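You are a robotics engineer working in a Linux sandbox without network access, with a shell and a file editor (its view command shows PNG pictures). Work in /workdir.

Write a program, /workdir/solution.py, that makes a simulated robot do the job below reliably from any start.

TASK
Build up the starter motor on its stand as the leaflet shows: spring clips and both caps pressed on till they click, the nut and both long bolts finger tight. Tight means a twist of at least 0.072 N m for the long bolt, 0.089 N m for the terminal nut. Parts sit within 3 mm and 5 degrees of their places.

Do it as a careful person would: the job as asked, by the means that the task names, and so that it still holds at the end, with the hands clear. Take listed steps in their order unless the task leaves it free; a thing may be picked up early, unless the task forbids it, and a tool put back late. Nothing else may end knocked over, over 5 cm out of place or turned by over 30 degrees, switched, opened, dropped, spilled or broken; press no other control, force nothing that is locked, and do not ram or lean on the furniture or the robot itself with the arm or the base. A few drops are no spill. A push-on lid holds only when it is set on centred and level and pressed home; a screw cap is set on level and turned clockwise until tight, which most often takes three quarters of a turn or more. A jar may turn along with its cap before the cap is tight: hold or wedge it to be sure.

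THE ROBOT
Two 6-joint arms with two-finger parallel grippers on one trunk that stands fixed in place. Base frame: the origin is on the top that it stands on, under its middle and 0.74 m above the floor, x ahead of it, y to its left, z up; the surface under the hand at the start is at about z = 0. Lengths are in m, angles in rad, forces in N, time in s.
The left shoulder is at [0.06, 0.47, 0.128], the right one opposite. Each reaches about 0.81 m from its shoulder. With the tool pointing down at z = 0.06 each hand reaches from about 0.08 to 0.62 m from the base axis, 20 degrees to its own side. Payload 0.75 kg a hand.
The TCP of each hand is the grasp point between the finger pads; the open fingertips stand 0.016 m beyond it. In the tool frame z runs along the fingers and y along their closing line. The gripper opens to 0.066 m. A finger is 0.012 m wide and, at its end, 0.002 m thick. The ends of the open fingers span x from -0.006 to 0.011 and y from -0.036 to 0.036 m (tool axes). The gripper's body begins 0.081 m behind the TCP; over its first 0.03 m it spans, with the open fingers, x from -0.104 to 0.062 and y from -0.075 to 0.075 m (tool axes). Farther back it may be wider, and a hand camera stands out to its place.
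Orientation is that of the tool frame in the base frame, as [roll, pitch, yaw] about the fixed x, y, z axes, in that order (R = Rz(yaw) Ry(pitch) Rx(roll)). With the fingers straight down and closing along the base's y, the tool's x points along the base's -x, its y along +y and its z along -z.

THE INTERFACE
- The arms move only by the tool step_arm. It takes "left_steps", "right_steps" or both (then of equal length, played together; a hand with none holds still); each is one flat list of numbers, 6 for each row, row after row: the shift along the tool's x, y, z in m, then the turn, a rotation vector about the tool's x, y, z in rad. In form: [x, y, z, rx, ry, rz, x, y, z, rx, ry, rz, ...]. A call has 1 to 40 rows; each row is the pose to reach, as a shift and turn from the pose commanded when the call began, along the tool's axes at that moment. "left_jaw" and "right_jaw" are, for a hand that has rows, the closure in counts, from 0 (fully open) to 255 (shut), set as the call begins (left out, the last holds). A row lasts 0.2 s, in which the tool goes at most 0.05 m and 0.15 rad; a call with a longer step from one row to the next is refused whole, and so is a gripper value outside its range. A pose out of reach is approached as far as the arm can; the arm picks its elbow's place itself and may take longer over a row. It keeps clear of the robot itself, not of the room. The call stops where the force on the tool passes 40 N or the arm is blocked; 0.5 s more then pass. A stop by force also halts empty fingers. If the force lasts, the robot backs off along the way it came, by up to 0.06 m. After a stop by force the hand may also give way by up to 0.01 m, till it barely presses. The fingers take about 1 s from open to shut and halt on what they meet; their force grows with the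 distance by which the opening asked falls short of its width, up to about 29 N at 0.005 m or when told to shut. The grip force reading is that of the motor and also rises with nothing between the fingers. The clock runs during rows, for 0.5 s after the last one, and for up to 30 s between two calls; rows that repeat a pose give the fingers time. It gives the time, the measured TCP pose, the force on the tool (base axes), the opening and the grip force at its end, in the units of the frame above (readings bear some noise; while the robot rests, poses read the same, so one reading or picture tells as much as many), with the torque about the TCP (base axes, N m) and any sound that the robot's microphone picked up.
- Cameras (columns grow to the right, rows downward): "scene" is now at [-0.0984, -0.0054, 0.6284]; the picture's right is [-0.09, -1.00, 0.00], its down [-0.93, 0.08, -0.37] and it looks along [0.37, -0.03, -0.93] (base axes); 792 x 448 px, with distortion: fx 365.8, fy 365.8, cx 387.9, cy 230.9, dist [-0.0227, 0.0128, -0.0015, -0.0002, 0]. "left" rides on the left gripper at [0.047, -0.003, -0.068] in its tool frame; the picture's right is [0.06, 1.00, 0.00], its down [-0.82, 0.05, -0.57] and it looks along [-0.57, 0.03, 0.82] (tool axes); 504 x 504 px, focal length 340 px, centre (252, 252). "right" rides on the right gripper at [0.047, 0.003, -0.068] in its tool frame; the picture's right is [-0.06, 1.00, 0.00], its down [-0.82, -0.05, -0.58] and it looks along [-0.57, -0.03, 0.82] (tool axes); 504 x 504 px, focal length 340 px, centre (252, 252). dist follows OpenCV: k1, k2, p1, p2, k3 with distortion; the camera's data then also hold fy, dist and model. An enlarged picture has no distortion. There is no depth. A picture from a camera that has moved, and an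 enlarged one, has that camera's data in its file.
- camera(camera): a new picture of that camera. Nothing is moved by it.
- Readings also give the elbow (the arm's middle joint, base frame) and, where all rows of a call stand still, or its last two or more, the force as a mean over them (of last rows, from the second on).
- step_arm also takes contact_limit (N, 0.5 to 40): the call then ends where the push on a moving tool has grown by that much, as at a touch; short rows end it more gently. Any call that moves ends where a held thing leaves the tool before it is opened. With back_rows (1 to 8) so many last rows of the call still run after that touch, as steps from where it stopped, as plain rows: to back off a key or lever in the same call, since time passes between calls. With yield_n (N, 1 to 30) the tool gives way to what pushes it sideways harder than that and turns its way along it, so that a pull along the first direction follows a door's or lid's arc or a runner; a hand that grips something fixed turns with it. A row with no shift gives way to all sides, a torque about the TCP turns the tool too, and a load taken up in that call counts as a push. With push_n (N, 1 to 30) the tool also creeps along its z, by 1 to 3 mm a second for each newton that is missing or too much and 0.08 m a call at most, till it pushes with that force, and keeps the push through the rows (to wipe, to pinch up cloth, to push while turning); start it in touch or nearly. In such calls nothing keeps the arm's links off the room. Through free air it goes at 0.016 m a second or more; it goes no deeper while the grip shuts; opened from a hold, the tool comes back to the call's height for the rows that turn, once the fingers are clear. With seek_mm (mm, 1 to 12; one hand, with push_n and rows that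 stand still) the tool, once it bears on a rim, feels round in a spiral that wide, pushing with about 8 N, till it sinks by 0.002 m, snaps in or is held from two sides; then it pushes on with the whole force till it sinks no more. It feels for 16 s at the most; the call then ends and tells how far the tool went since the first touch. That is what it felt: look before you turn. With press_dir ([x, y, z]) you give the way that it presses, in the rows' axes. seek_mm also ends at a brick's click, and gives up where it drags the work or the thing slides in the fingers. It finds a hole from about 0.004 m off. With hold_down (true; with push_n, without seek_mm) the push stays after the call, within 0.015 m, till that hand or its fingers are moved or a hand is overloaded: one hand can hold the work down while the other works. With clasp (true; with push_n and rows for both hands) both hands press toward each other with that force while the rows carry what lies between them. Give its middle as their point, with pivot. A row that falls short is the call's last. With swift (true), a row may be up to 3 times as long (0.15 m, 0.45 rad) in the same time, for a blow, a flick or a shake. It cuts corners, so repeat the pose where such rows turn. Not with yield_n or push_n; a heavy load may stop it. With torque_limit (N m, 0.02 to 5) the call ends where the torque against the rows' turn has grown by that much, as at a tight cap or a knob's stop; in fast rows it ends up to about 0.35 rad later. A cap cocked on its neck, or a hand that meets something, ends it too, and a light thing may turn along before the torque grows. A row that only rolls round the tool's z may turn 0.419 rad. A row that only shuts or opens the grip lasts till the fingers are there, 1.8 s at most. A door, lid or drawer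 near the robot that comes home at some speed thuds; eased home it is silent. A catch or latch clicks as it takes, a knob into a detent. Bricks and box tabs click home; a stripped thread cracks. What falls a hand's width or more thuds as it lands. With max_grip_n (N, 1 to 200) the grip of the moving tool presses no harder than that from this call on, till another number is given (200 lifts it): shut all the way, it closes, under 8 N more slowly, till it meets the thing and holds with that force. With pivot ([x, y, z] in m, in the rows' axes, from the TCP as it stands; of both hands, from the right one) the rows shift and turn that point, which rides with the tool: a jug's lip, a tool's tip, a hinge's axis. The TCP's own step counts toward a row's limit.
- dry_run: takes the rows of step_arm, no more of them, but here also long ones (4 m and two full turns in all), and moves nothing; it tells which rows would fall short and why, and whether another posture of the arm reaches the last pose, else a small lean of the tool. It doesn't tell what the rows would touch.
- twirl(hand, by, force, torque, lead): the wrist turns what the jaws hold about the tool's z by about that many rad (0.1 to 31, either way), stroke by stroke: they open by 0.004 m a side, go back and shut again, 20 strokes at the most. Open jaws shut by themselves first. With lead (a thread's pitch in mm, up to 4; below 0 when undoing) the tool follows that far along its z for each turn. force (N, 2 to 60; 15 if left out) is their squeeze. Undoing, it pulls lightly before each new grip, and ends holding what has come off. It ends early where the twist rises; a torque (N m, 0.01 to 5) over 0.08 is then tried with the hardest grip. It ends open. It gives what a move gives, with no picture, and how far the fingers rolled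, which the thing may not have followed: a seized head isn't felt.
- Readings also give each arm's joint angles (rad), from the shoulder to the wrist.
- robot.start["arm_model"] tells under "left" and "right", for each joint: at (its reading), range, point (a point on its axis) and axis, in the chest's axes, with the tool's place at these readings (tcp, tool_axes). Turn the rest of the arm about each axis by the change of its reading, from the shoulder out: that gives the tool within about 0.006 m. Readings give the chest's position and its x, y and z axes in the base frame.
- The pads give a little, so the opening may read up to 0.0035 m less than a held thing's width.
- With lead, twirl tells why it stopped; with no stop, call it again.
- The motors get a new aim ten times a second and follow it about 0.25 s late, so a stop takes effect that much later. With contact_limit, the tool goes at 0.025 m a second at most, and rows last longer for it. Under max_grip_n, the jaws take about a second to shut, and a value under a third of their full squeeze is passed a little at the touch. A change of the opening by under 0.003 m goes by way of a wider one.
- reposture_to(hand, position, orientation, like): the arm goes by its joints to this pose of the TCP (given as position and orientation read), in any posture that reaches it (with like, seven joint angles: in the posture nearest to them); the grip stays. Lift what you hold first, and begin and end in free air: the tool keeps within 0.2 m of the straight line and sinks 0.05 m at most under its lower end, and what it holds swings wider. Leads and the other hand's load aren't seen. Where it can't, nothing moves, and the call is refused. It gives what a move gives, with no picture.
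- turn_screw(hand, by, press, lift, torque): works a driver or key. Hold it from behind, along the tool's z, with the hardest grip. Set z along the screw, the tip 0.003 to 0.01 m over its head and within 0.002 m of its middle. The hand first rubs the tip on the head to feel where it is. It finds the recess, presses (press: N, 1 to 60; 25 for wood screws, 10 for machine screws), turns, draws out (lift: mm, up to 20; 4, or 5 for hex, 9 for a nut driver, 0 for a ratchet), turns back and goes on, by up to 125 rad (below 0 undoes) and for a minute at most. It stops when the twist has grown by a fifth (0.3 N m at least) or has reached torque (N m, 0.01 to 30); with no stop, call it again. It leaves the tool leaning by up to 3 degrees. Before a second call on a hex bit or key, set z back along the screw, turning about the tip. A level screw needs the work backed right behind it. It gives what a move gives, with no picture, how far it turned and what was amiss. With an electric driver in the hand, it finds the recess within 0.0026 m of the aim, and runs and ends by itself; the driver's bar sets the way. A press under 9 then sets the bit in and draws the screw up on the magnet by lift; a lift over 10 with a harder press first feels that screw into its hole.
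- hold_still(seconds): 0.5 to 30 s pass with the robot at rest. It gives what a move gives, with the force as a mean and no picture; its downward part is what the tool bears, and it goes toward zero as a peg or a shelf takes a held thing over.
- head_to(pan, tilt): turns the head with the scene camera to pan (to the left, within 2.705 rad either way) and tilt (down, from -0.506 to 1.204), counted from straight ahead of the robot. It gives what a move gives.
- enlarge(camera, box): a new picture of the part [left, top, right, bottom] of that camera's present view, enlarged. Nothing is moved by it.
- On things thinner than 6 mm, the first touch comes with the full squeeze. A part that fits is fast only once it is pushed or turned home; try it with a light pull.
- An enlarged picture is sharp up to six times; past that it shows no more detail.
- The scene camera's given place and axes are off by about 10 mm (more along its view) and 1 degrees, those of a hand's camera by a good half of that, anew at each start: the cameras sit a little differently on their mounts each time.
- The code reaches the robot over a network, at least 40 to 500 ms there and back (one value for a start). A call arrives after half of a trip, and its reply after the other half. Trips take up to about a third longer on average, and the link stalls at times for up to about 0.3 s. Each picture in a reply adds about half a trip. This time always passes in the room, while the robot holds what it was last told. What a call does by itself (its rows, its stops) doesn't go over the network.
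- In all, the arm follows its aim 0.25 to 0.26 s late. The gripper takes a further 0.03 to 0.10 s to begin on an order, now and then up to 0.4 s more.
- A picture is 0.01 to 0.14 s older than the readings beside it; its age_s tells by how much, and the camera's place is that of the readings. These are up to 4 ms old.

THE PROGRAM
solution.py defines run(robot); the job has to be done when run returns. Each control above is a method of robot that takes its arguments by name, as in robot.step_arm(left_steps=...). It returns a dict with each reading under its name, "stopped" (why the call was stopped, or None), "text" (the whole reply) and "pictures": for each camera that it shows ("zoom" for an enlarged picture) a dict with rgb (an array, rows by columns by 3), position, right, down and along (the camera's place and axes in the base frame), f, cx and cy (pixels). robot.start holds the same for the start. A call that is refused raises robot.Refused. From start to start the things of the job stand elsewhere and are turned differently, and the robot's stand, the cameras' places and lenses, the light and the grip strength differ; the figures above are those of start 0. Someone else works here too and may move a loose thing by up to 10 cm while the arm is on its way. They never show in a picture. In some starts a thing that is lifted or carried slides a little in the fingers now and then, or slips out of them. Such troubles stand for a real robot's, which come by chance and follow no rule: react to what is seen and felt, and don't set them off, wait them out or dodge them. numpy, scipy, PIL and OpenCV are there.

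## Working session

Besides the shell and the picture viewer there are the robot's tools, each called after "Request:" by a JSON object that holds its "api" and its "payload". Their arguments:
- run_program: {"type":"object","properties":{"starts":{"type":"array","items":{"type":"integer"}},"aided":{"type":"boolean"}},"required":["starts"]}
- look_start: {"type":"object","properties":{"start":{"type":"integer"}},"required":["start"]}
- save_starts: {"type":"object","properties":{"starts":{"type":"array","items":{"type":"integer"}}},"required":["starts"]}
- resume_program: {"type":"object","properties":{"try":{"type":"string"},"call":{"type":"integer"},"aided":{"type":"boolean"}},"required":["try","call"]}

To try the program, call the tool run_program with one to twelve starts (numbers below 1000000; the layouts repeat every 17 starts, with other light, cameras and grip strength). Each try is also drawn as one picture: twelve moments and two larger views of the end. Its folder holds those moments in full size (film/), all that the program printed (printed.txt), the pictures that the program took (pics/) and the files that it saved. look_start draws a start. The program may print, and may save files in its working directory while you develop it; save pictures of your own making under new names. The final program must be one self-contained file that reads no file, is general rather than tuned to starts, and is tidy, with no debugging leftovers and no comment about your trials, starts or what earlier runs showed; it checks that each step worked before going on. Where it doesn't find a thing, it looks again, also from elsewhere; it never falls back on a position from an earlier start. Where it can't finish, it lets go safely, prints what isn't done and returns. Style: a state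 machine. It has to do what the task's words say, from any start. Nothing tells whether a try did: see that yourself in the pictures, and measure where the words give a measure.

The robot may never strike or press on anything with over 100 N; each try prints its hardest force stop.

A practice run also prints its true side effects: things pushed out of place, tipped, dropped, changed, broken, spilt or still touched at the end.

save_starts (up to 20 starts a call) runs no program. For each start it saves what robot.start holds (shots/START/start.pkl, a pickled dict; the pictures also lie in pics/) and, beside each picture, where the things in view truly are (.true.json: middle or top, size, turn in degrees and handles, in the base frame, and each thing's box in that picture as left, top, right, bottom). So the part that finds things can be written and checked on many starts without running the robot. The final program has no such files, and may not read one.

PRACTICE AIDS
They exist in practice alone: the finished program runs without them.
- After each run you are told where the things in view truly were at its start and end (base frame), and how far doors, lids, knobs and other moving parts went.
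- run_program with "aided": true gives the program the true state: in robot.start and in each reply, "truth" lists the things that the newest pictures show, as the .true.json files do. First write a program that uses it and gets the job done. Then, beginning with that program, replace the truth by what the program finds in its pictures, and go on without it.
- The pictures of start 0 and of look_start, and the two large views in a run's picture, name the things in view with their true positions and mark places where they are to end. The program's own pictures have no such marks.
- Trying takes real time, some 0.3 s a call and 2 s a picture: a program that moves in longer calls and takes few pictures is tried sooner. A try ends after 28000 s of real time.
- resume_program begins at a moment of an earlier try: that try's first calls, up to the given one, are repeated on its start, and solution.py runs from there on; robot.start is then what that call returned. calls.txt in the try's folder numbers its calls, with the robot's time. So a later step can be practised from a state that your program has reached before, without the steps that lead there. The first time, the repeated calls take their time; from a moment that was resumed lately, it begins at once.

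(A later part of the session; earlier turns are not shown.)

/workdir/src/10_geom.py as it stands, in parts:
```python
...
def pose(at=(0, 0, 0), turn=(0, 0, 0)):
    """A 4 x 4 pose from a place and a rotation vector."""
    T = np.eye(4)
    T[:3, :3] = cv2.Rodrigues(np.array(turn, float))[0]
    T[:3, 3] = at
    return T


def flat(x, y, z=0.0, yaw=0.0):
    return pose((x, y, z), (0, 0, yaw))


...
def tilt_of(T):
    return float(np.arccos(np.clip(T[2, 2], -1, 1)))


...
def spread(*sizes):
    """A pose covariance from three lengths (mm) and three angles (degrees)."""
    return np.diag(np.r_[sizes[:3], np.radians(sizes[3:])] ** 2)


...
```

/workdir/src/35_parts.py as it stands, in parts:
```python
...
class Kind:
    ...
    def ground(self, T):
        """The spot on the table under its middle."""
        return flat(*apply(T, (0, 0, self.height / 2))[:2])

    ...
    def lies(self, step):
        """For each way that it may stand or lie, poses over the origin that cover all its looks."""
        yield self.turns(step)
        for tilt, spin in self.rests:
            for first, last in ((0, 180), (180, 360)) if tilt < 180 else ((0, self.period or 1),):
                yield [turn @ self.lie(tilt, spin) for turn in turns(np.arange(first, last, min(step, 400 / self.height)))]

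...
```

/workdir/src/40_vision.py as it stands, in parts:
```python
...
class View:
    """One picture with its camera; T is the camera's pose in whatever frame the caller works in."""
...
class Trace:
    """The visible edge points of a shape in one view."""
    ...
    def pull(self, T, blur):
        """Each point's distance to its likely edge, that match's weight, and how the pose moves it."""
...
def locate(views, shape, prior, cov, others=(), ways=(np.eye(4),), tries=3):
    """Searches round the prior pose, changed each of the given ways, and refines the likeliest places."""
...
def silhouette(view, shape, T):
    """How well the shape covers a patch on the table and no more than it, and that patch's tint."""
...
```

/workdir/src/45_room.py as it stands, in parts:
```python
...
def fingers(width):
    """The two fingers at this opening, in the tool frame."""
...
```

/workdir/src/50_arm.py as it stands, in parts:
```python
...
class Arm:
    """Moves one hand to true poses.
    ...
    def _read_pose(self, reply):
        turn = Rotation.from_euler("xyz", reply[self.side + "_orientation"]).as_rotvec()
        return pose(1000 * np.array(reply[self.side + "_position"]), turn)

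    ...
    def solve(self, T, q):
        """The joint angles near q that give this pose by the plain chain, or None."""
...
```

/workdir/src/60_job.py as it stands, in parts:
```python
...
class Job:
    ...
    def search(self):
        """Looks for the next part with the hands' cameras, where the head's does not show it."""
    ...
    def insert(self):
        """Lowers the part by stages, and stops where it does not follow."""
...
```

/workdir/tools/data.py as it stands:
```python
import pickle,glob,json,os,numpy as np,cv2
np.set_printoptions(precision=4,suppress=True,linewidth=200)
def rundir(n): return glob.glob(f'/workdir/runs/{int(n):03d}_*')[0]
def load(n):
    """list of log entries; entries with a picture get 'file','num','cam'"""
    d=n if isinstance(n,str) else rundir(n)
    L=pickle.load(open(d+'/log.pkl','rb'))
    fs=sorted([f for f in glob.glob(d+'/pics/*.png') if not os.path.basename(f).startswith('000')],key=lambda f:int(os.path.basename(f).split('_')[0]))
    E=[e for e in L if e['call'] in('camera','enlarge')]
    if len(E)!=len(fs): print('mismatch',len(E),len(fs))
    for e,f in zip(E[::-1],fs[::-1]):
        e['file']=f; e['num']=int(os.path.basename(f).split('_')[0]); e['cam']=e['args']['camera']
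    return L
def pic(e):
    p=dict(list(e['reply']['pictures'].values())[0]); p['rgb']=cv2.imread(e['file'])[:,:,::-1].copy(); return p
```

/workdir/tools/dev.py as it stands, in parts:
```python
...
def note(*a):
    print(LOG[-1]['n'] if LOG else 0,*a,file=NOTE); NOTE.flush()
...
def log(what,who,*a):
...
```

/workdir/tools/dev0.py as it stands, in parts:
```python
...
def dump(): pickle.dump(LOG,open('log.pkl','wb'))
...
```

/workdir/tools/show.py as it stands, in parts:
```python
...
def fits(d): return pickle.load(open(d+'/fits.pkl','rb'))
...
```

```bash
cd /workdir && cat tools/mk.py; cat tools/dev*.py | head -150
```

```text
"""mk.py [--stop N] [--resume rundir call] [--extra file]: development build"""
import sys,glob,pickle,base64
a=sys.argv[1:]; src=''.join(open(f).read() for f in sorted(glob.glob('/workdir/src/[1-6]*.py')))+open('/workdir/tools/dev.py').read()
if '--stop' in a: src+=f"STOP=lambda job,state: len(STEPS)-len(job.todo)>={a[a.index('--stop')+1]}\n"
for i in [i for i,x in enumerate(a) if x=='--resume']:
    d,n=a[i+1:][:2]; d=glob.glob(f'/workdir/runs/{d}*')[0]; ck=pickle.load(open(d+'/ck.pkl','rb')); st,k,b=ck[int(n)]
    e=[e for e in pickle.load(open(d+'/log.pkl','rb')) if e['n']<=int(n) and 'left_position' in e['reply']][-1]['reply']
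    src+=f"RESUME.append(({n},{st!r},{base64.b64encode(b)!r},{list(e['left_position'])+list(e['right_position'])}))\n"; print(d,n,st,k)
if '--extra' in a: src+=open(a[a.index('--extra')+1]).read()
open('/workdir/solution.py','w').write(src)


# ---------------------------------------------------------------- development only
import pickle, time, traceback, io, base64, zlib
np.set_printoptions(precision=1,suppress=True,linewidth=200)
LOG=[]; FITS=[]; SERVO=[]; CK={}; NOTE=open('note.txt','w'); CTX={'job':None,'t':0}
NAMES={id(v):k for k,v in list(globals().items()) if isinstance(v,(Shape,Kind))}
def note(*a):
    print(LOG[-1]['n'] if LOG else 0,*a,file=NOTE); NOTE.flush()
def tw(T):
    t=twist(T); return np.r_[t[:3],np.degrees(t[3:])].round(2)
class Rec:
    def __init__(s,robot,n=0): s.r=robot; s.start=robot.start; s.n=n; s.Refused=robot.Refused; s.keep('start',{},robot.start)
    def keep(s,name,k,r):
        e={a:b for a,b in r.items() if a not in('pictures','arm_model')}
        e['pictures']={c:{a:b for a,b in p.items() if a!='rgb'} for c,p in r.get('pictures',{}).items()}
        CTX['t']=r.get('time_s',CTX['t'])
        if 'truth' in r: CTX['truth']=r['truth']
        LOG.append(dict(n=s.n,call=name,args=dict(k),reply=e,wall=time.time()))
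    def __getattr__(s,name):
        def f(**k):
            s.n+=1
            r=getattr(s.r,name)(**k); s.keep(name,k,r)
            if r.get('stopped'): note('STOPPED',name,r['stopped'])
            odd=[l for l in r.get('text','').splitlines() if not l.startswith(('stopped','left_','right_','time_s','chest','head pan','left joints','right joints','stops so','every row','taken'))]
            if odd and name not in('camera','enlarge','dry_run'): note('  said:',' | '.join(odd)[:400])
            return r
        return f
def fmt(x):
    if isinstance(x,np.ndarray): return str(tw(x) if x.shape==(4,4) else x)
    if isinstance(x,(float,np.floating)): return f'{x:.1f}'
    if isinstance(x,list): return str([getattr(k,'name',k) for k in x])
    return str(x)
def truth_of(job,T):
    """nearest true thing, in the stand's frame of this run"""
    if not CTX.get('truth'): return ''
    W=job.table.stand@inv(flat(185.5,5))
    t=min(CTX['truth'],key=lambda t:np.linalg.norm(apply(W,(t['centre'][0]*1e3,t['centre'][1]*1e3,t['foot_top_z'][0]*1e3))-T[:3,3]))
    return f"TRUE {t['name'][-8:]} {np.array(t['centre'][:2])*1e3-(185.5,5)} z{[round(1e3*z) for z in t['foot_top_z']]} yaw {t['yaw']} tilt {t['tilt']}"
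def log(what,who,*a):
    if what in('sight','held','fingers'):
        view,shape,fit,others=a; nm=NAMES.get(id(shape),'fingers' if what=='fingers' else 'motor')
        FITS.append(dict(n=LOG[-1]['n'],what=what,name=nm,cam=view.T.copy(),shape=shape if nm in('motor','fingers') else None,fit=dict(fit.__dict__),others=[(NAMES.get(id(o),who.width),U,g) for o,U,g in others]))
        if FITS[-1]['shape'] is not None: FITS[-1]['shape']=dict(shape.__dict__)
        d=inv(fit.prior)@fit.T
        note('   ',what,nm,round(fit.score,2),fit.count,tw(d),'±',np.sqrt(np.diag(fit.doubt))[:5]*[1,1,1,57,57] if fit.doubt is not None else '')
    elif what=='lies':
        view,kind,fits=a; note('    lies',*[f"{round(np.degrees(tilt_of(f.T)))}/{round(np.degrees(np.arctan2(f.T[1,2],f.T[0,2])))}:{f.score:.2f}x{f.count}" for f in fits])
    elif what=='follow':
        start,path,push,rest,moved=a; SERVO.append(dict(n=LOG[-1]['n'],side=who.side,start=start,path=np.array(path),push=push,rest=rest,moved=moved,heading=who.heading.copy(),q=who.q.copy(),qc=who.solve(who.command,who.q),load=who.loads(who.q),part=who.part.kind.name if who.part else None,rise=who.chain(who.q)[2][2],trim=who.trim.copy()))
    elif what=='verify':
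        seat,T,seen=a; S=who.table.stand
        note(' ',what,'felt',tw(inv(flat(*seat[:3,3]))@T@inv(flat(0,0,0,yaw_of(seat)))),'seen',None if seen is None else tw(inv(flat(*seat[:3,3]))@seen@inv(flat(0,0,0,yaw_of(seat)))),truth_of(who,T))
    elif what=='part':
        note(' ',what,tw(inv(a[0])@a[1]),(inv(who.table.stand)@a[1])[:3,3],round(np.degrees(yaw_of(a[1]))),truth_of(who,a[1]))
    else: note(' ',what,*map(fmt,a))
class Pk(pickle.Pickler):
    def persistent_id(s,o):
        if isinstance(o,Rec): return ('robot',0)
        if isinstance(o,type) and globals().get(o.__name__) is o: return ('name',o.__name__)
        if isinstance(o,(Kind,Shape)) and id(o) in NAMES: return ('name',NAMES[id(o)])
        if isinstance(o,Step): return ('step',STEPS.index(o))
def checkpoint(job,state):
    b=io.BytesIO(); Pk(b).dump(job); CK[job.robot.n]=(state.__name__,len(STEPS)-len(job.todo),zlib.compress(b.getvalue()))
    note(f"[{CTX['t']:.0f}s]",state.__name__.upper(),job.todo[0].kind.name if job.todo and state.__name__=='choose' else '')
    if STOP(job,state.__name__): raise SystemExit
    if state.__name__=='choose': save()
def save(): pickle.dump(LOG,open('log.pkl','wb')); pickle.dump(SERVO,open('servo.pkl','wb')); pickle.dump(FITS,open('fits.pkl','wb')); pickle.dump(CK,open('ck.pkl','wb'))
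def restore(blob,robot):
    class Un(pickle.Unpickler):
        def persistent_load(s,p): return robot if p[0]=='robot' else STEPS[p[1]] if p[0]=='step' else globals()[p[1]]
    return Un(io.BytesIO(zlib.decompress(blob))).load()
def run(robot):
    try:
        if RESUME:
            here=robot.start if 'left_position' in robot.start else robot.hold_still(seconds=0.5); off=here is not robot.start
            n,state,blob,_=min(RESUME,key=lambda r:np.linalg.norm(np.r_[here['left_position'],here['right_position']]-r[3])); n+=off; job=restore(base64.b64decode(blob),Rec(robot,n)); HOOK(job); job.run(getattr(job,state))
        else:
            job=Job(Rec(robot)); HOOK(job); job.run(job.prepare)
    except SystemExit: pass
    except Exception: note(traceback.format_exc()); print(traceback.format_exc()[-600:])
    finally: save()
RESUME=[]
STOP=lambda job,state: False
HOOK=lambda job: None
import numpy as np, cv2, pickle, time
from scipy.spatial.transform import Rotation as Ro
np.set_printoptions(precision=4,suppress=True,linewidth=200)
LOG=[]
class Rec:
    def __init__(s,robot): s.r=robot; s.start=robot.start; s.n=0; s.tag=''; s.Refused=robot.Refused; s.keep('start',{},robot.start)
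    def keep(s,name,k,r):
        e={a:b for a,b in r.items() if a!='pictures'}
        e['pictures']={c:{a:b for a,b in p.items() if a!='rgb'} for c,p in r.get('pictures',{}).items()}
        LOG.append(dict(n=s.n,call=name,args=k,reply=e,tag=s.tag,wall=time.time()))
    def __getattr__(s,name):
        def f(**k):
            s.n+=1
            r=getattr(s.r,name)(**k); s.keep(name,k,r); return r
        return f
def dump(): pickle.dump(LOG,open('log.pkl','wb'))
def Rdown(yaw=0,pitch=0): return (Ro.from_euler('z',yaw)*Ro.from_euler('y',pitch)*Ro.from_euler('xyz',[np.pi,0,np.pi])).as_matrix()
class Arm:
    def __init__(s,robot,h):
        s.r=robot;s.h=h;s.last=robot.start
        s.cp,s.cR=s.pose()
    def pose(s):
        return np.array(s.last[s.h+'_position']),Ro.from_euler('xyz',s.last[s.h+'_orientation']).as_matrix()
    def go(s,p,R=None,step=0.04,hold=0,**k):
        R=s.cR if R is None else R
        d=s.cR.T@(np.array(p)-s.cp); w=Ro.from_matrix(s.cR.T@R).as_rotvec()
        n=int(max(1,np.ceil(np.linalg.norm(d)/step),np.ceil(np.linalg.norm(w)/0.14)))
        rows=[np.r_[d,w]*min(1,(i+1)/n) for i in range(n+hold)]
        s.last=s.r.step_arm(**{s.h+'_steps':[float(x) for x in np.ravel(rows)]},**k)
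        s.cp,s.cR=np.array(p,float),R
        LOG[-1]['cmd']=(s.h,s.cp.copy(),s.cR.copy())
        if s.last['stopped']: print('stopped',s.last['stopped'],p)
        return s.last
    def look(s,P,dist,yaw,pitch=0,zoom=None):
        R=Rdown(yaw,pitch); al=R@np.array([-0.57,0,0.82]); cam=np.array(P)-al*dist
        s.go(cam-R@np.array([0.047,0,-0.068]),R,hold=3)
        s.r.camera(camera=s.h)
def proj(p,P):
    d=np.array(P)-p['position']; z=d@p['along']
    return p['cx']+p['f']*(d@p['right'])/z, p['cy']+p['f']*(d@p['down'])/z
def run(robot):
    try: main(Rec(robot))
    finally: dump()
```

```bash
cd /workdir && cat > tools/lies_set.py <<'E'
"""collects the hand views on which the lies were told apart, with the truth"""
import sys; sys.path.insert(0,'/workdir/tools')
from lib import *
import re
out=[]
for d in sorted(glob.glob('/workdir/runs/02[5-9]_*')+glob.glob('/workdir/runs/03*')):
    notes=open(d+'/note.txt').read(); ns=[int(m) for m in re.findall(r'^(\d+)     lies',notes,re.M)]
    if not ns: continue
    L={e['n']:e for e in load(d)}; F=pickle.load(open(d+'/fits.pkl','rb'))
    for n in ns:
        f=[f for f in F if f['n']==n and f['what']=='sight']
        if not f or n not in L: continue
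        f=f[0]; tr=L[n]['reply'].get('truth')
        kind=[k for k in (pinion,housing,armature,nut,brush,clip,bolt,red_cap,grey_cap) if k.shape is globals()[f['name']]][0]
        g=kind.ground(f['fit']['T'])[:3,3]
        t=min(tr,key=lambda t:np.hypot(t['centre'][0]*1e3-g[0],t['centre'][1]*1e3-g[1])) if tr else None
        print(d[-11:],n,f['name'],round(np.degrees(tilt_of(f['fit']['T']))),t and (t['name'],t['tilt'],t['yaw'],np.round(np.array(t['centre'][:2])*1e3-g[:2]),t['foot_top_z']))
        out.append(dict(run=d,n=n,name=f['name'],pic=pic(L[n]),cam=f['cam'],T=f['fit']['T'],others=f['others'],truth=t))
pickle.dump(out,open('/tmp/lies.pkl','wb'))
E
python tools/lies_set.py 2>&1 | cut -c1-150
```

```text
025_start18 164 PINION 66 ('drive pinion', 66, -156.0, array([-1.,  1.]), [-0.012, 0.05])
025_start18 181 PINION 0 ('drive pinion', 0, 76.0, array([-1.,  1.]), [0.0, 0.043])
025_start29 96 CLIP 0 ('spring clip', 0, -53.0, array([ 1., -1.]), [0.0, 0.024])
025_start30 161 PINION 66 ('drive pinion', 66, -39.0, array([ 0., -1.]), [-0.012, 0.05])
025_start30 178 PINION 0 ('drive pinion', 0, -136.0, array([ 0., -1.]), [0.0, 0.043])
025_start33 164 PINION 67 ('drive pinion', 67, -155.0, array([-2., -2.]), [-0.015, 0.054])
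025_start33 183 PINION 0 ('drive pinion', 0, 44.0, array([ 0., -1.]), [0.0, 0.043])
mismatch 44 45
026_start33 259 HOUSING 90 ('field housing', 90, -61.0, array([-3.,  0.]), [-0.007, 0.076])
026_start33 274 HOUSING 90 ('field housing', 90, -39.0, array([-3.,  0.]), [-0.014, 0.083])
026_start33 289 HOUSING 90 ('field housing', 90, -18.0, array([-3., -1.]), [-0.014, 0.083])
026_start33 293 HOUSING 90 ('field housing', 90, -18.0, array([2., 3.]), [-0.013, 0.082])
026_start33 296 HOUSING 90 ('field housing', 90, -18.0, array([3., 2.]), [-0.014, 0.085])
026_start33 299 HOUSING 90 ('field housing', 90, -18.0, array([2., 2.]), [-0.011, 0.081])
026_start33 302 HOUSING 89 ('field housing', 90, -18.0, array([2., 3.]), [-0.001, 0.071])
026_start33 305 HOUSING 89 ('field housing', 90, -18.0, array([-0.,  0.]), [-0.01, 0.08])
026_start33 308 HOUSING 90 ('field housing', 90, -18.0, array([2., 2.]), [-0.014, 0.084])
026_start33 311 HOUSING 90 ('field housing', 90, -18.0, array([2., 3.]), [-0.014, 0.084])
026_start33 314 HOUSING 91 ('field housing', 90, -18.0, array([-1.,  0.]), [-0.013, 0.083])
026_start33 317 HOUSING 90 ('field housing', 90, -18.0, array([-1., -0.]), [-0.013, 0.083])
026_start33 323 HOUSING 90 ('field housing', 90, -18.0, array([2., 2.]), [-0.014, 0.083])
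026_start33 336 HOUSING 90 ('field housing', 90, -15.0, array([-1., -1.]), [-0.014, 0.083])
026_start33 339 HOUSING 90 ('field housing', 90, -15.0, array([1., 2.]), [-0.014, 0.084])
026_start33 342 HOUSING 88 ('field housing', 90, -15.0, array([1., 4.]), [-0.007, 0.077])
026_start33 345 HOUSING 90 ('field housing', 90, -15.0, array([-1., -0.]), [-0.007, 0.076])
026_start33 358 HOUSING 90 ('field housing', 90, -17.0, array([-2., -1.]), [-0.007, 0.076])
mismatch 9 10
027_start33 259 HOUSING 90 ('field housing', 90, -61.0, array([-3.,  0.]), [-0.007, 0.077])
027_start33 276 HOUSING 0 ('field housing', 0, 159.0, array([1., 0.]), [0.0, 0.064])
027_start33 279 HOUSING 0 ('field housing', 0, 159.0, array([ 1., -0.]), [0.0, 0.064])
028_start35 164 PINION 66 ('drive pinion', 66, -156.0, array([1., 1.]), [-0.012, 0.05])
028_start35 182 PINION 0 ('drive pinion', 0, 74.0, array([ 2., -0.]), [0.0, 0.043])
028_start35 319 NUT 91 ('terminal nut', 90, -60.0, array([-1., -1.]), [-0.003, 0.016])
028_start35 322 NUT 90 ('terminal nut', 90, -60.0, array([1., 1.]), [-0.003, 0.016])
028_start35 326 NUT 90 ('terminal nut', 90, -60.0, array([-0., -1.]), [-0.003, 0.016])
028_start35 343 NUT 179 None
028_start35 346 NUT 178 None
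028_start35 349 NUT 177 None
028_start35 352 NUT 177 None
028_start35 355 NUT 178 None
028_start35 358 NUT 173 None
028_start35 377 NUT 88 ('terminal nut', 90, 60.0, array([-0., -1.]), [-0.003, 0.016])
028_start35 381 NUT 92 ('terminal nut', 90, 60.0, array([-1., -1.]), [-0.003, 0.016])
028_start35 398 NUT 0 ('terminal nut', 0, 125.0, array([-0., -1.]), [0.0, 0.015])
028_start35 465 BRUSH 90 ('copper brush', 90, 0.0, array([ 1., -1.]), [0.0, 0.012])
028_start35 469 BRUSH 92 ('copper brush', 90, 0.0, array([0., 0.]), [0.0, 0.012])
028_start35 488 BRUSH 0 ('copper brush', 0, -29.0, array([-0., -1.]), [0.0, 0.016])
028_start35 506 BRUSH 90 ('copper brush', 90, 153.0, array([-1., -0.]), [0.0, 0.008])
028_start35 510 BRUSH 92 ('copper brush', 90, 153.0, array([1., 1.]), [0.0, 0.008])
028_start35 527 BRUSH 0 ('copper brush', 0, -149.0, array([ 0., -1.]), [0.0, 0.016])
028_start35 547 BRUSH 0 ('copper brush', 0, -78.0, array([-0., -0.]), [0.0, 0.016])
028_start35 564 BRUSH 0 ('copper brush', 0, -60.0, array([-1., -1.]), [0.0, 0.016])
028_start35 592 BRUSH 0 ('copper brush', 0, -108.0, array([-0., -1.]), [0.0, 0.016])
028_start35 612 BRUSH 0 ('copper brush', 0, -108.0, array([-0., -1.]), [0.0, 0.016])
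028_start35 642 BRUSH 0 ('copper brush', 0, -109.0, array([-0., -1.]), [0.0, 0.016])
028_start35 659 BRUSH 0 ('copper brush', 0, -120.0, array([-0., -0.]), [0.0, 0.016])
028_start35 691 CLIP 93 ('spring clip', 90, 91.0, array([-1., -1.]), [0.0, 0.016])
028_start35 708 CLIP 0 ('spring clip', 0, -90.0, array([-0., -1.]), [0.0, 0.024])
028_start35 734 CLIP 92 ('spring clip', 90, 152.0, array([ 0., -1.]), [0.0, 0.012])
028_start35 751 CLIP 0 ('spring clip', 0, 1.0, array([-0., -0.]), [0.0, 0.024])
028_start35 775 CLIP 0 ('spring clip', 0, -106.0, array([-0., -1.]), [0.0, 0.024])
028_start35 800 CLIP 0 ('spring clip', 0, -127.0, array([-1., -1.]), [0.0, 0.024])
028_start35 817 CLIP 0 ('spring clip', 0, 0.0, array([ 0., -1.]), [0.0, 0.024])
028_start35 1069 RED_CAP 89 ('rubber terminal cap', 90, -58.0, array([-0., -0.]), [-0.002, 0.017])
028_start35 1072 RED_CAP 86 ('rubber terminal cap', 90, -58.0, array([1., 1.]), [-0.002, 0.017])
028_start35 1090 RED_CAP 0 ('rubber terminal cap', 0, 22.0, array([-0., -1.]), [0.0, 0.016])
028_start46 158 PINION 67 ('drive pinion', 67, 173.0, array([-2., -1.]), [-0.015, 0.054])
028_start46 175 PINION 0 ('drive pinion', 0, 105.0, array([-0., -2.]), [0.0, 0.043])
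028_start46 317 NUT 95 ('terminal nut', 90, -91.0, array([-0., -0.]), [-0.003, 0.016])
028_start46 365 NUT 0 ('terminal nut', 0, -150.0, array([ 0., -0.]), [0.0, 0.015])
028_start46 438 BRUSH 0 ('copper brush', 0, -85.0, array([-1., -0.]), [0.0, 0.016])
028_start46 462 BRUSH 91 ('copper brush', 90, 93.0, array([0., 0.]), [0.0, 0.012])
028_start46 465 BRUSH 86 ('copper brush', 90, 93.0, array([1., 0.]), [0.0, 0.012])
028_start46 482 BRUSH 0 ('copper brush', 0, 1.0, array([-0., -1.]), [0.0, 0.016])
028_start46 508 BRUSH 91 ('copper brush', 90, 91.0, array([-0.,  1.]), [0.0, 0.008])
028_start46 525 BRUSH 0 ('copper brush', 0, -60.0, array([-0., -0.]), [0.0, 0.016])
028_start46 548 BRUSH 0 ('copper brush', 0, -77.0, array([-1., -0.]), [0.0, 0.016])
028_start46 571 CLIP 90 ('spring clip', 90, -150.0, array([-0., -0.]), [0.0, 0.012])
028_start46 574 CLIP 91 ('spring clip', 90, -150.0, array([-0.,  0.]), [0.0, 0.012])
028_start46 592 CLIP 0 ('spring clip', 0, 2.0, array([-1., -1.]), [0.0, 0.024])
028_start46 613 CLIP 92 ('spring clip', 90, 89.0, array([0., 0.]), [0.0, 0.016])
028_start46 630 CLIP 0 ('spring clip', 0, -91.0, array([-1., -0.]), [0.0, 0.024])
028_start46 653 CLIP 178 ('spring clip', 0, -95.0, array([-1., -1.]), [0.0, 0.024])
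028_start46 656 CLIP 178 ('spring clip', 0, -95.0, array([15., -2.]), [0.0, 0.024])
028_start46 659 CLIP 83 ('spring clip', 0, -95.0, array([-4.,  0.]), [0.0, 0.024])
028_start46 662 CLIP 82 ('spring clip', 0, -95.0, array([ 2., -0.]), [0.0, 0.024])
028_start46 665 CLIP 0 ('spring clip', 0, -95.0, array([-1.,  0.]), [0.0, 0.024])
028_start46 669 CLIP 0 ('spring clip', 0, -95.0, array([-1., -0.]), [0.0, 0.024])
028_start46 686 CLIP 0 ('spring clip', 0, -60.0, array([-0., -0.]), [0.0, 0.024])
028_start46 711 CLIP 87 ('spring clip', 0, -97.0, array([-4.,  0.]), [0.0, 0.024])
028_start46 745 CLIP 0 ('spring clip', 0, -97.0, array([ 0., -0.]), [0.0, 0.024])
028_start46 762 CLIP 0 ('spring clip', 0, -91.0, array([ 0., -0.]), [0.0, 0.024])
028_start46 1097 RED_CAP 85 ('rubber terminal cap', 88, 123.0, array([1., 0.]), [-0.003, 0.018])
028_start46 1115 RED_CAP 0 ('rubber terminal cap', 0, -43.0, array([-0., -0.]), [0.0, 0.016])
028_start47 60 BRUSH 0 ('copper brush', 0, -80.0, array([ 2., -0.]), [0.0, 0.016])
028_start47 164 PINION 66 ('drive pinion', 66, -149.0, array([-2.,  1.]), [-0.012, 0.05])
028_start47 182 PINION 0 ('drive pinion', 0, 45.0, array([-1.,  0.]), [0.0, 0.043])
028_start47 322 NUT 89 ('terminal nut', 90, 60.0, array([-1.,  1.]), [-0.003, 0.016])
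028_start47 341 NUT 0 ('terminal nut', 0, -119.0, array([ 1., -0.]), [0.0, 0.015])
028_start47 411 BRUSH 90 ('copper brush', 90, -120.0, array([ 1., -1.]), [0.0, 0.008])
028_start47 434 BRUSH 0 ('copper brush', 0, 90.0, array([ 2., -0.]), [0.0, 0.016])
028_start47 454 BRUSH 0 ('copper brush', 0, -93.0, array([ 2., -1.]), [0.0, 0.016])
028_start47 480 BRUSH 0 ('copper brush', 0, -114.0, array([ 2., -1.]), [0.0, 0.016])
028_start47 507 BRUSH 87 ('copper brush', 90, -60.0, array([-0., -0.]), [0.0, 0.008])
028_start47 510 BRUSH 87 ('copper brush', 90, -60.0, array([-0., -0.]), [0.0, 0.008])
028_start47 533 BRUSH 0 ('copper brush', 0, 31.0, array([ 1., -1.]), [0.0, 0.016])
028_start47 560 CLIP 0 ('spring clip', 0, -83.0, array([ 1., -0.]), [0.0, 0.024])
028_start47 586 CLIP 92 ('spring clip', 90, -90.0, array([ 1., -0.]), [0.0, 0.016])
028_start47 603 CLIP 0 ('spring clip', 0, -120.0, array([ 1., -0.]), [0.0, 0.024])
028_start47 625 CLIP 91 ('spring clip', 90, 90.0, array([-1., -1.]), [0.0, 0.012])
028_start47 636 CLIP 91 ('spring clip', 90, 90.0, array([-1., -1.]), [0.0, 0.012])
028_start47 659 CLIP 0 ('spring clip', 0, -61.0, array([ 2., -1.]), [0.0, 0.024])
028_start47 685 CLIP 0 ('spring clip', 0, -118.0, array([ 1., -1.]), [0.0, 0.024])
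028_start47 701 CLIP 0 ('spring clip', 0, -118.0, array([ 1., -1.]), [0.0, 0.024])
028_start47 718 CLIP 0 ('spring clip', 0, -119.0, array([ 1., -1.]), [0.0, 0.024])
028_start47 961 RED_CAP 89 ('rubber terminal cap', 90, 156.0, array([-0., -1.]), [-0.002, 0.017])
028_start47 978 RED_CAP 89 ('rubber terminal cap', 90, 156.0, array([-0., -1.]), [-0.002, 0.017])
028_start47 995 RED_CAP 0 ('rubber terminal cap', 0, -82.0, array([ 2., -0.]), [0.0, 0.016])
028_start50 168 PINION 67 ('drive pinion', 67, -140.0, array([-1.,  1.]), [-0.015, 0.054])
028_start50 185 PINION 0 ('drive pinion', 0, 15.0, array([-1.,  0.]), [0.0, 0.043])
028_start50 320 NUT 94 ('terminal nut', 90, 91.0, array([ 0., -1.]), [-0.003, 0.016])
028_start50 338 NUT 0 ('terminal nut', 0, -60.0, array([0., 0.]), [0.0, 0.015])
028_start50 405 BRUSH 90 ('copper brush', 90, 60.0, array([0., 0.]), [0.0, 0.008])
028_start50 422 BRUSH 83 ('copper brush', 90, 90.0, array([ 1., -0.]), [0.0, 0.008])
028_start50 440 BRUSH 0 ('copper brush', 0, 119.0, array([0., 0.]), [0.0, 0.016])
028_start50 462 BRUSH 88 ('copper brush', 90, -63.0, array([-0.,  0.]), [0.0, 0.012])
028_start50 465 BRUSH 90 ('copper brush', 90, -63.0, array([1., 1.]), [0.0, 0.012])
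028_start50 482 BRUSH 0 ('copper brush', 0, 180.0, array([-0., -0.]), [0.0, 0.016])
028_start50 504 BRUSH 0 ('copper brush', 0, -102.0, array([-1., -1.]), [0.0, 0.016])
028_start50 526 BRUSH 91 ('copper brush', 0, -93.0, array([-1.,  1.]), [0.0, 0.016])
028_start50 531 BRUSH 0 ('copper brush', 0, -93.0, array([-1., -0.]), [0.0, 0.016])
028_start50 534 BRUSH 0 ('copper brush', 0, -93.0, array([-0., -0.]), [0.0, 0.016])
028_start50 551 BRUSH 0 ('copper brush', 0, -30.0, array([0., 0.]), [0.0, 0.016])
028_start50 577 CLIP 86 ('spring clip', 0, -67.0, array([4., 2.]), [0.0, 0.024])
028_start50 580 CLIP 85 ('spring clip', 0, -67.0, array([-4., -3.]), [0.0, 0.024])
028_start50 583 CLIP 89 ('spring clip', 0, -67.0, array([4., 2.]), [0.0, 0.024])
028_start50 586 CLIP 85 ('spring clip', 0, -67.0, array([-4., -3.]), [0.0, 0.024])
028_start50 589 CLIP 92 ('spring clip', 0, -67.0, array([4., 2.]), [0.0, 0.024])
028_start50 592 CLIP 98 ('spring clip', 0, -67.0, array([ 0., -1.]), [0.0, 0.024])
028_start50 610 CLIP 90 ('spring clip', 90, 87.0, array([ 0., -1.]), [0.0, 0.016])
028_start50 614 CLIP 94 ('spring clip', 90, 87.0, array([ 1., -1.]), [0.0, 0.016])
028_start50 642 CLIP 0 ('spring clip', 0, -31.0, array([ 0., -0.]), [0.0, 0.024])
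028_start50 667 CLIP 94 ('spring clip', 90, -30.0, array([-1., -1.]), [0.0, 0.012])
028_start50 684 CLIP 0 ('spring clip', 0, -30.0, array([ 0., -0.]), [0.0, 0.024])
028_start50 728 CLIP 86 ('spring clip', 90, 60.0, array([-5.,  2.]), [0.0, 0.016])
028_start50 731 CLIP 92 ('spring clip', 90, 60.0, array([-1., -0.]), [0.0, 0.016])
028_start50 734 CLIP 93 ('spring clip', 90, 60.0, array([-0., -1.]), [0.0, 0.016])
028_start50 752 CLIP 0 ('spring clip', 0, -90.0, array([-0., -1.]), [0.0, 0.024])
028_start50 798 CLIP 93 ('spring clip', 0, -98.0, array([ 4., -0.]), [0.0, 0.024])
028_start50 819 CLIP 92 ('spring clip', 0, -98.0, array([ 4., -0.]), [0.0, 0.024])
028_start50 840 CLIP 92 ('spring clip', 0, -98.0, array([-3.,  1.]), [0.0, 0.024])
028_start50 864 CLIP 89 ('spring clip', 0, -98.0, array([-3.,  1.]), [0.0, 0.024])
028_start50 918 CLIP 90 ('spring clip', 0, -98.0, array([-4., -1.]), [0.0, 0.024])
028_start50 951 CLIP 89 ('spring clip', 0, -98.0, array([-4., -0.]), [0.0, 0.024])
028_start50 991 CLIP 90 ('spring clip', 0, -98.0, array([-4., -1.]), [0.0, 0.024])
```

```bash
cd /workdir && cat > tools/lies_fit.py <<'E'
import sys; sys.path.insert(0,'/workdir/tools')
from lib import *
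C=pickle.load(open('/tmp/lies.pkl','rb')); rng=np.random.default_rng(0); out=[]
for c in C[int(sys.argv[1])::2]:
    kind=[k for k in (pinion,housing,armature,nut,brush,clip,bolt,red_cap,grey_cap) if k.shape is globals()[c['name']]][0]
    if kind is housing and c['n'] not in(259,274,276): continue
    v=View(c['pic'],c['cam']); others=[(globals()[o] if isinstance(o,str) else fingers(o),U,g) for o,U,g in c['others']]
    g=kind.ground(c['T'])[:2,3] if not c['truth'] else np.array(c['truth']['centre'][:2])*1e3
    off=2+kind.height/5; g=g+rng.normal(0,1.5,2); R=[]
    for ways in list(kind.lies(10))[bool(kind.lean):]:
        f=locate([v],kind.shape,flat(*g),spread(off,off,1,1,1,8),others,ways,5)
        if not f.count: continue
        t=Trace(v,kind.shape,f.T,others); t.search(3); best=t.pull(f.T,0.8)[3]
        R.append(dict(T=f.T,score=f.score,count=f.count,px=t.pixels,nm=t.normals,best=best,scale=t.scale,sil=silhouette(v,kind.shape,f.T)))
    eye=v.T[:3,3]-(*g,8)
    out.append(dict(run=c['run'][-11:],n=c['n'],name=c['name'],spacing=kind.shape.spacing,tilt=c['truth']['tilt'] if c['truth'] else 180,fits=R,look=np.degrees(np.arctan2(np.hypot(*eye[:2]),eye[2]))))
pickle.dump(out,open(f'/tmp/lf{sys.argv[1]}.pkl','wb'))
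E
(OMP_NUM_THREADS=1 python tools/lies_fit.py 0 & OMP_NUM_THREADS=1 python tools/lies_fit.py 1; wait)
cat > /tmp/ev.py <<'E'
import sys; sys.path.insert(0,'/workdir/tools')
from lib import *
O=sorted(pickle.load(open('/tmp/lf0.pkl','rb'))+pickle.load(open('/tmp/lf1.pkl','rb')),key=lambda o:(o['run'],o['n']))
def dedupe(f,o,base=0.35):
    d=f['px'][:,None]-f['px'][None]; a=np.abs((d*f['nm'][:,None]).sum(2)); b=np.linalg.norm(d,axis=2); par=np.abs(f['nm']@f['nm'].T)>0.8
    w=1/(np.exp(-0.5*(a/1.2)**2-0.5*(b/2.5)**2)*par).sum(1)
    return (w*(f['best']-base)).sum()
rules={'now':lambda f,o:(f['score']-0.35)*f['count'],'score':lambda f,o:f['score'],'dedupe':dedupe,'dedupe45':lambda f,o:dedupe(f,o,0.45),
 'sil':lambda f,o:f['sil'][0],'score+sil':lambda f,o:f['score']+f['sil'][0],'ded*sil':lambda f,o:dedupe(f,o)*f['sil'][0]**3}
for k,r in rules.items():
    bad=[f"{o['run'][-2:]}:{o['n']}{o['name'][0]}@{o['look']:.0f}" for o in O if abs(np.degrees(tilt_of(max(o['fits'],key=lambda f:r(f,o))['T']))-o['tilt'])>20]
    print(k,len(bad),len(O),*bad)
print(sorted(round(o['look']) for o in O))
E
python /tmp/ev.py
```

```text
now 28 136 35:352N@0 35:488B@21 35:527B@21 35:547B@29 35:612B@3 35:642B@2 46:482B@20 46:653C@26 46:662C@12 46:711C@1 46:745C@2 47:434B@22 47:480B@22 50:440B@20 50:462B@45 50:534B@11 50:577C@7 50:580C@9 50:583C@4 50:586C@8 50:589C@7 50:592C@8 50:798C@3 50:840C@4 50:864C@3 50:918C@10 50:951C@11 50:991C@10
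score 15 136 35:488B@21 35:527B@21 35:547B@29 35:612B@3 35:642B@2 46:175P@17 46:482B@20 47:434B@22 47:480B@22 50:168P@47 50:440B@20 50:534B@11 50:577C@7 50:667C@6 50:798C@3
dedupe 17 136 35:346N@0 35:349N@0 35:352N@0 35:355N@0 35:358N@0 35:488B@21 35:527B@21 35:547B@29 35:612B@3 46:482B@20 46:548B@20 47:60B@14 50:482B@19 50:504B@20 50:531B@6 50:534B@11 50:798C@3
dedupe45 17 136 35:346N@0 35:349N@0 35:352N@0 35:355N@0 35:358N@0 35:488B@21 35:527B@21 35:547B@29 35:612B@3 46:482B@20 46:548B@20 47:60B@14 50:482B@19 50:504B@20 50:531B@6 50:534B@11 50:798C@3
sil 44 136 29:96C@21 33:164P@36 35:510B@49 35:564B@21 35:592B@6 35:612B@3 35:642B@2 35:708C@21 35:775C@21 35:800C@36 35:1090R@21 46:365N@23 46:482B@20 46:525B@22 46:548B@20 46:571C@17 46:656C@53 46:686C@21 46:711C@1 46:1115R@20 47:341N@15 47:560C@21 47:659C@24 47:685C@14 47:701C@13 50:168P@47 50:185P@17 50:440B@20 50:526B@4 50:534B@11 50:551B@20 50:580C@9 50:586C@8 50:589C@7 50:592C@8 50:642C@20 50:684C@21 50:798C@3 50:819C@2 50:840C@4 50:864C@3 50:918C@10 50:951C@11 50:991C@10
score+sil 11 136 35:547B@29 47:480B@22 50:168P@47 50:440B@20 50:526B@4 50:534B@11 50:586C@8 50:798C@3 50:918C@10 50:951C@11 50:991C@10
ded*sil 9 136 35:352N@0 35:355N@0 35:547B@29 50:482B@19 50:504B@20 50:526B@4 50:531B@6 50:534B@11 50:798C@3
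[0, 0, 0, 0, 0, 0, 1, 1, 2, 2, 2, 3, 3, 3, 3, 3, 3, 3, 4, 4, 4, 4, 4, 4, 4, 4, 5, 5, 5, 5, 6, 6, 6, 6, 6, 6, 6, 6, 6, 6, 6, 7, 7, 7, 7, 8, 8, 9, 9, 10, 10, 10, 11, 11, 11, 12, 12, 13, 14, 14, 14, 15, 15, 17, 17, 17, 17, 17, 18, 18, 18, 19, 19, 19, 19, 20, 20, 20, 20, 20, 20, 20, 20, 20, 20, 20, 20, 20, 21, 21, 21, 21, 21, 21, 21, 21, 21, 21, 21, 21, 21, 21, 21, 22, 22, 22, 22, 22, 22, 22, 22, 22, 23, 23, 23, 24, 26, 28, 29, 36, 36, 45, 46, 47, 47, 49, 49, 50, 50, 50, 51, 53, 53, 54, 54, 59]
```

```bash
cd /workdir && cat tools/rows.py | head -40; awk '$1>=317 && $1<=360' runs/028_start46/note.txt | cut -c1-330 | grep -v "sight\|held"
```

```text
"""rows.py run n: the planned path of a call"""
import sys; sys.path.insert(0,'/workdir/tools')
from lib import *
d=glob.glob(f'/workdir/runs/{sys.argv[1]}*')[0]; L={e['n']:e for e in pickle.load(open(d+'/log.pkl','rb'))}
class R: start=dict(pickle.load(open(f"/workdir/shots/{int(d.split('start')[-1])%17}/start.pkl",'rb')))
np.set_printoptions(precision=2,suppress=True)
for n in map(int,sys.argv[2:]):
    e=L[n]; s='left' if 'left_steps' in e['args'] else 'right'; a=Arm(R,s,None)
    p=next(L[k]['reply'] for k in range(n-1,-1,-1) if s+'_position' in L[k]['reply'] and L[k]['call']!='dry_run')
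    T0=a._read_pose(p); q=np.array(p[s+'_joint angles'])[a.joints]; st=np.reshape(e['args'][s+'_steps'],(-1,6))
    print(n,'from',T0[:3,3].round(),q,[l for l in e['reply']['text'].splitlines() if 'reach' in l or l.startswith('stopped')][0][:230])
    m=re.search(r'row (\d+)',e['reply']['text']); k=int(m[1]) if m else len(st)
    for i,r in enumerate(st):
        T=T0@pose(r[:3]*1e3,r[3:]); q2=a.solve(T,q); q=q if q2 is None else q2
        if k-3<=i+1<=k or i==len(st)-1: print('   ',i+1,T[:3,3].round(),q,'low',apply(T,hand_points(66))[:,2].min().round(),'pivots z',a.chain(q)[1][2:5,2].round())
    r=e['reply']; print('   end',np.array(r[s+'_position'])*1e3,np.array(r[s+'_joint angles'])[a.joints],r[s+'_ft_force'])
317     lies 2/158:0.32x166 95/179:0.66x150 95/179:0.66x151 180/55:0.25x142 94/179:0.67x150
317   part [ 2.6 -0.4 -0.2  2.2 -0.4 -0.3] [ -90.8 -223.1    5. ] -151 TRUE inal nut [ -99.5 -223. ] z[-3, 16] yaw -91.0 tilt 90
317 [586s] GRASP 
320   lowered [ 0.7 -1.4 -2.2]
321   grasped 13.9
322 [596s] SET_DOWN 
323   guard every row is in reach
323   landing [  60.  -210.1   17.2] 51.6 4.9
324   said: right hand out of reach, approached as far as the arm can: row 19 (row 19: the arm can't take that pose from this posture; short by 0.019 m and 0.017 rad)
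325   trouble the right arm stopped short: out of reach
325 [607s] RECOVER 
326 [608s] SET_DOWN 
327   guard every row is in reach
327   landing [  60.  -210.1   17.2] 51.6 4.9
328   said: right hand out of reach, approached as far as the arm can: row 2 (row 2: the arm can't take that pose from this posture; short by 0.017 m and 0.0 rad)
329   trouble the right arm stopped short: out of reach
329 [616s] RECOVER 
330 [617s] SET_DOWN 
331   guard every row is in reach
331   landing [  60.  -210.1   17.2] 51.6 4.9
332   said: right hand out of reach, approached as far as the arm can: row 2 (row 2: the arm can't take that pose from this posture; short by 0.017 m and 0.0 rad)
333   trouble the right arm stopped short: out of reach
333 [626s] RECOVER 
334 [627s] SET_DOWN 
335   guard every row is in reach
335   landing [  60.  -210.1   17.2] 51.6 4.9
336   said: right hand out of reach, approached as far as the arm can: row 2 (row 2: the arm can't take that pose from this posture; short by 0.011 m and 0.0 rad)
337   trouble the right arm stopped short: out of reach
337 [634s] RECOVER 
338 [636s] SET_DOWN 
339   guard every row is in reach
339   landing [  60.  -210.1   17.2] 51.6 4.9
340   said: right hand out of reach, approached as far as the arm can: row 2 (row 2: the arm can't take that pose from this posture; short by 0.015 m and 0.0 rad)
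341   trouble the right arm stopped short: out of reach
341 [645s] RECOVER 
342 [646s] SET_DOWN 
343   guard every row is in reach
343   landing [  60.  -210.1   17.2] 51.6 4.9
347   lowered [-2.5  0.   0.7]
351 [663s] PLAN 
352   guard every row is in reach
352   grips 13.5 right 0.0 33 True
352 [663s] APPROACH 
353   said: right hand out of reach, approached as far as the arm can: row 2 (row 2: the arm can't take that pose from this posture; short by 0.014 m and 0.0 rad)
354   trouble the right arm stopped short: out of reach
354 [667s] RECOVER 
358 [670s] SURVEY 
```

```bash
cd /workdir && cat > /tmp/p.py <<'E'
import sys; sys.path.insert(0,'/workdir/tools')
from lib import *
np.set_printoptions(precision=2,suppress=True)
for run,ns in (('028_start46',(324,328,344,353)),('028_start50',(630,)),('028_start47',(643,645))):
    d='/workdir/runs/'+run; L={e['n']:e for e in pickle.load(open(d+'/log.pkl','rb'))}
    class R: start=dict(pickle.load(open(f"/workdir/shots/{int(d.split('start')[-1])%17}/start.pkl",'rb')))
    for n in ns:
        e=L[n]; s='left' if 'left_steps' in e['args'] else 'right'; a=Arm(R,s,None)
        p=next(L[k]['reply'] for k in range(n-1,-1,-1) if s+'_position' in L[k]['reply'] and L[k]['call']!='dry_run')
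        T0=a._read_pose(p); q=np.array(p[s+'_joint angles'])[a.joints]; st=np.reshape(e['args'][s+'_steps'],(-1,6))
        print(run,n,'from',T0[:3,3].round(),q,[l for l in e['reply']['text'].splitlines() if 'reach' in l or l.startswith('stopped')][-1][-130:])
        m=re.search(r'row (\d+)',e['reply']['text']); k=int(m[1]) if m else 3
        for i,r in enumerate(st):
            T=T0@pose(r[:3]*1e3,r[3:]); q2=a.solve(T,q); q=q if q2 is None else q2
            if k-2<=i+1<=k+1 or i==len(st)-1: print('   ',i+1,T[:3,3].round(),q,'' if q2 is not None else 'NONE')
        r=e['reply']; print('   end',np.array(r[s+'_position'])*1e3,np.array(r[s+'_joint angles'])[a.joints])
print(a.limits)
E
python /tmp/p.py
```

```text
028_start46 324 from [  77. -209.   44.] [ 1.98  0.06  2.36 -0.72  1.12 -0.71]  approached as far as the arm can: row 19 (row 19: the arm can't take that pose from this posture; short by 0.019 m and 0.017 rad)
    17 [  55. -211.   95.] [ 1.62 -0.64  2.83 -0.22  0.15  0.12] 
    18 [  57. -211.  101.] [ 1.59 -0.68  2.86 -0.15  0.07  0.14] 
    19 [  57. -213.   72.] [ 1.59 -0.55  2.91  0.09 -0.1  -0.11] 
    20 [  55. -214.   48.] [ 1.59 -0.4   2.96 -0.02 -0.28 -0.  ] 
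    24 [  53. -215.   25.] [ 1.58 -0.22  2.99 -0.04 -0.5   0.01] 
   end [  54.9 -209.   102. ] [ 1.59 -0.67  2.87 -0.27  0.02  0.27]
028_start46 328 from [  56. -211.  120.] [ 1.61 -0.75  2.83 -0.19  0.15  0.2 ] ach, approached as far as the arm can: row 2 (row 2: the arm can't take that pose from this posture; short by 0.017 m and 0.0 rad)
    1 [  54. -214.   96.] [ 1.61 -0.67  2.87 -0.34  0.08  0.35] 
    2 [  54. -215.   72.] [ 1.62 -0.56  2.92  0.3  -0.09 -0.29] 
    3 [  52. -217.   49.] [ 1.62 -0.41  2.96  0.05 -0.28 -0.04] 
    7 [  50. -218.   25.] [ 1.62 -0.22  3.    0.01 -0.5   0.01] 
   end [  53.9 -210.3  100.7] [ 1.6  -0.67  2.87 -0.27  0.04  0.27]Traceback (most recent call last):
  File "/tmp/p.py", line 11, in <module>
    print(run,n,'from',T0[:3,3].round(),q,[l for l in e['reply']['text'].splitlines() if 'reach' in l or l.startswith('stopped')][-1][-130:])
                                          ~~~~~~~~~~~~~~~~~~~~~~~~~~~~~~~~~~~~~~~~~~~~~~~~~~~~~~~~~~~~~~~~~~~~~~~~~~~~~~~~~~~~~~~^^^^
IndexError: list index out of range
```

```bash
cd /workdir && sed -i 's/(324,328,344,353)/(353,)/' /tmp/p.py && python /tmp/p.py; awk '$1>=620 && $1<=627' runs/028_start47/note.txt | cut -c1-230 | grep -v "sight\|held"
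```

```text
028_start46 353 from [  57. -208.   52.] [ 1.59 -0.38  2.96  0.04 -0.36 -0.02] ach, approached as far as the arm can: row 2 (row 2: the arm can't take that pose from this posture; short by 0.014 m and 0.0 rad)
    1 [  60. -209.   80.] [ 1.58 -0.56  2.92  0.13 -0.13 -0.12] 
    2 [  60. -209.  108.] [ 1.58 -0.7   2.85 -0.26  0.07  0.27] 
    3 [  67. -204.   99.] [ 1.58 -0.62  2.78 -0.28  0.19  0.23] 
    16 [  62. -202.   48.] [ 1.58 -0.08  2.31 -0.03  0.93 -0.5 ] 
   end [  58.  -208.3   91.4] [ 1.59 -0.62  2.89  0.39 -0.04 -0.39]
028_start50 630 from [ 183. -251.   48.] [ 1.09 -0.42  2.96  0.14 -0.26 -0.05] h, approached as far as the arm can: row 2 (row 2: the arm can't take that pose from this posture; short by 0.028 m and 0.052 rad)
    1 [ 179. -250.   73.] [ 1.1  -0.6   2.92  0.88 -0.04 -0.79] 
    2 [ 183. -241.  112.] [ 1.11 -0.72  2.86  2.72 -0.09 -2.63] 
    3 [ 188. -225.  124.] [ 1.1  -0.67  2.83  2.29 -0.01 -2.28] 
    21 [ 162. -232.  101.] [ 1.06 -0.23  2.26  0.16  1.12 -1.58] 
   end [ 180.  -247.6   81.3] [ 1.08 -0.62  2.91  0.23 -0.01 -0.15]
028_start47 643 from [  67. -205.   48.] [ 1.56 -0.39  2.88  0.21 -0.13 -0.17] ach, approached as far as the arm can: row 1 (row 1: the arm can't take that pose from this posture; short by 0.021 m and 0.0 rad)
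    1 [  64. -206.   81.] [ 1.57 -0.55  2.81 -0.23  0.11  0.27] 
    2 [  62. -206.  115.] [ 1.57 -0.67  2.74 -0.06  0.3   0.09] 
    23 [ 108. -241.   27.] [ 1.6   0.32  2.08 -0.28  1.46 -0.33] 
   end [  66.5 -205.9   60. ] [ 1.55 -0.46  2.85  0.36 -0.04 -0.33]
028_start47 645 from [  66. -205.   61.] [ 1.56 -0.46  2.85  0.43 -0.04 -0.4 ] ach, approached as far as the arm can: row 1 (row 1: the arm can't take that pose from this posture; short by 0.009 m and 0.0 rad)
    1 [  65. -201.   78.] [ 1.56 -0.52  2.82  2.75 -0.04 -2.71] 
    2 [  65. -201.   88.] [ 1.56 -0.56  2.8   3.03 -0.1  -2.99] 
    4 [  65. -201.   88.] [ 1.56 -0.56  2.8   3.03 -0.1  -2.99] 
   end [  66.5 -207.4   61.7] [ 1.55 -0.47  2.85  0.45 -0.01 -0.41]
[[-3.05  3.05]
 [-1.82  1.22]
 [ 0.03  3.11]
 [-3.05  3.05]
 [-1.83  2.2 ]
 [-3.05  3.05]]
621 [1217s] VERIFY 
622   verify felt [   0.6   -0.1   -0.7   -0.1   -0.3 -179.4] seen [  -0.     0.4    1.     1.6   -1.3 -178.7] TRUE er brush [-15.5  15. ] z[149, 165] yaw 135.0 tilt 0
622 [1217s] BOOK 
622 [1217s] CHOOSE spring clip
622 [1217s] PLAN 
623   guard every row is in reach
623   grips 2.2 right 43.0 36.3 False
623 [1217s] APPROACH 
625     lies 1/179:0.45x199 90/89:0.56x226 91/-91:0.70x218 90/89:0.46x209 89/-91:0.48x209 179/19:0.39x225 90/-91:0.66x228
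625   part [0.3 1.1 0.2 0.9 1.3 0.3] [-121.5 -188.2    5.5] -90 TRUE ing clip [-123.5 -201. ] z[0, 12] yaw 90.0 tilt 90
625 [1226s] GRASP 
625   trouble the right hand cannot reach a pose
625 [1226s] RECOVER 
```

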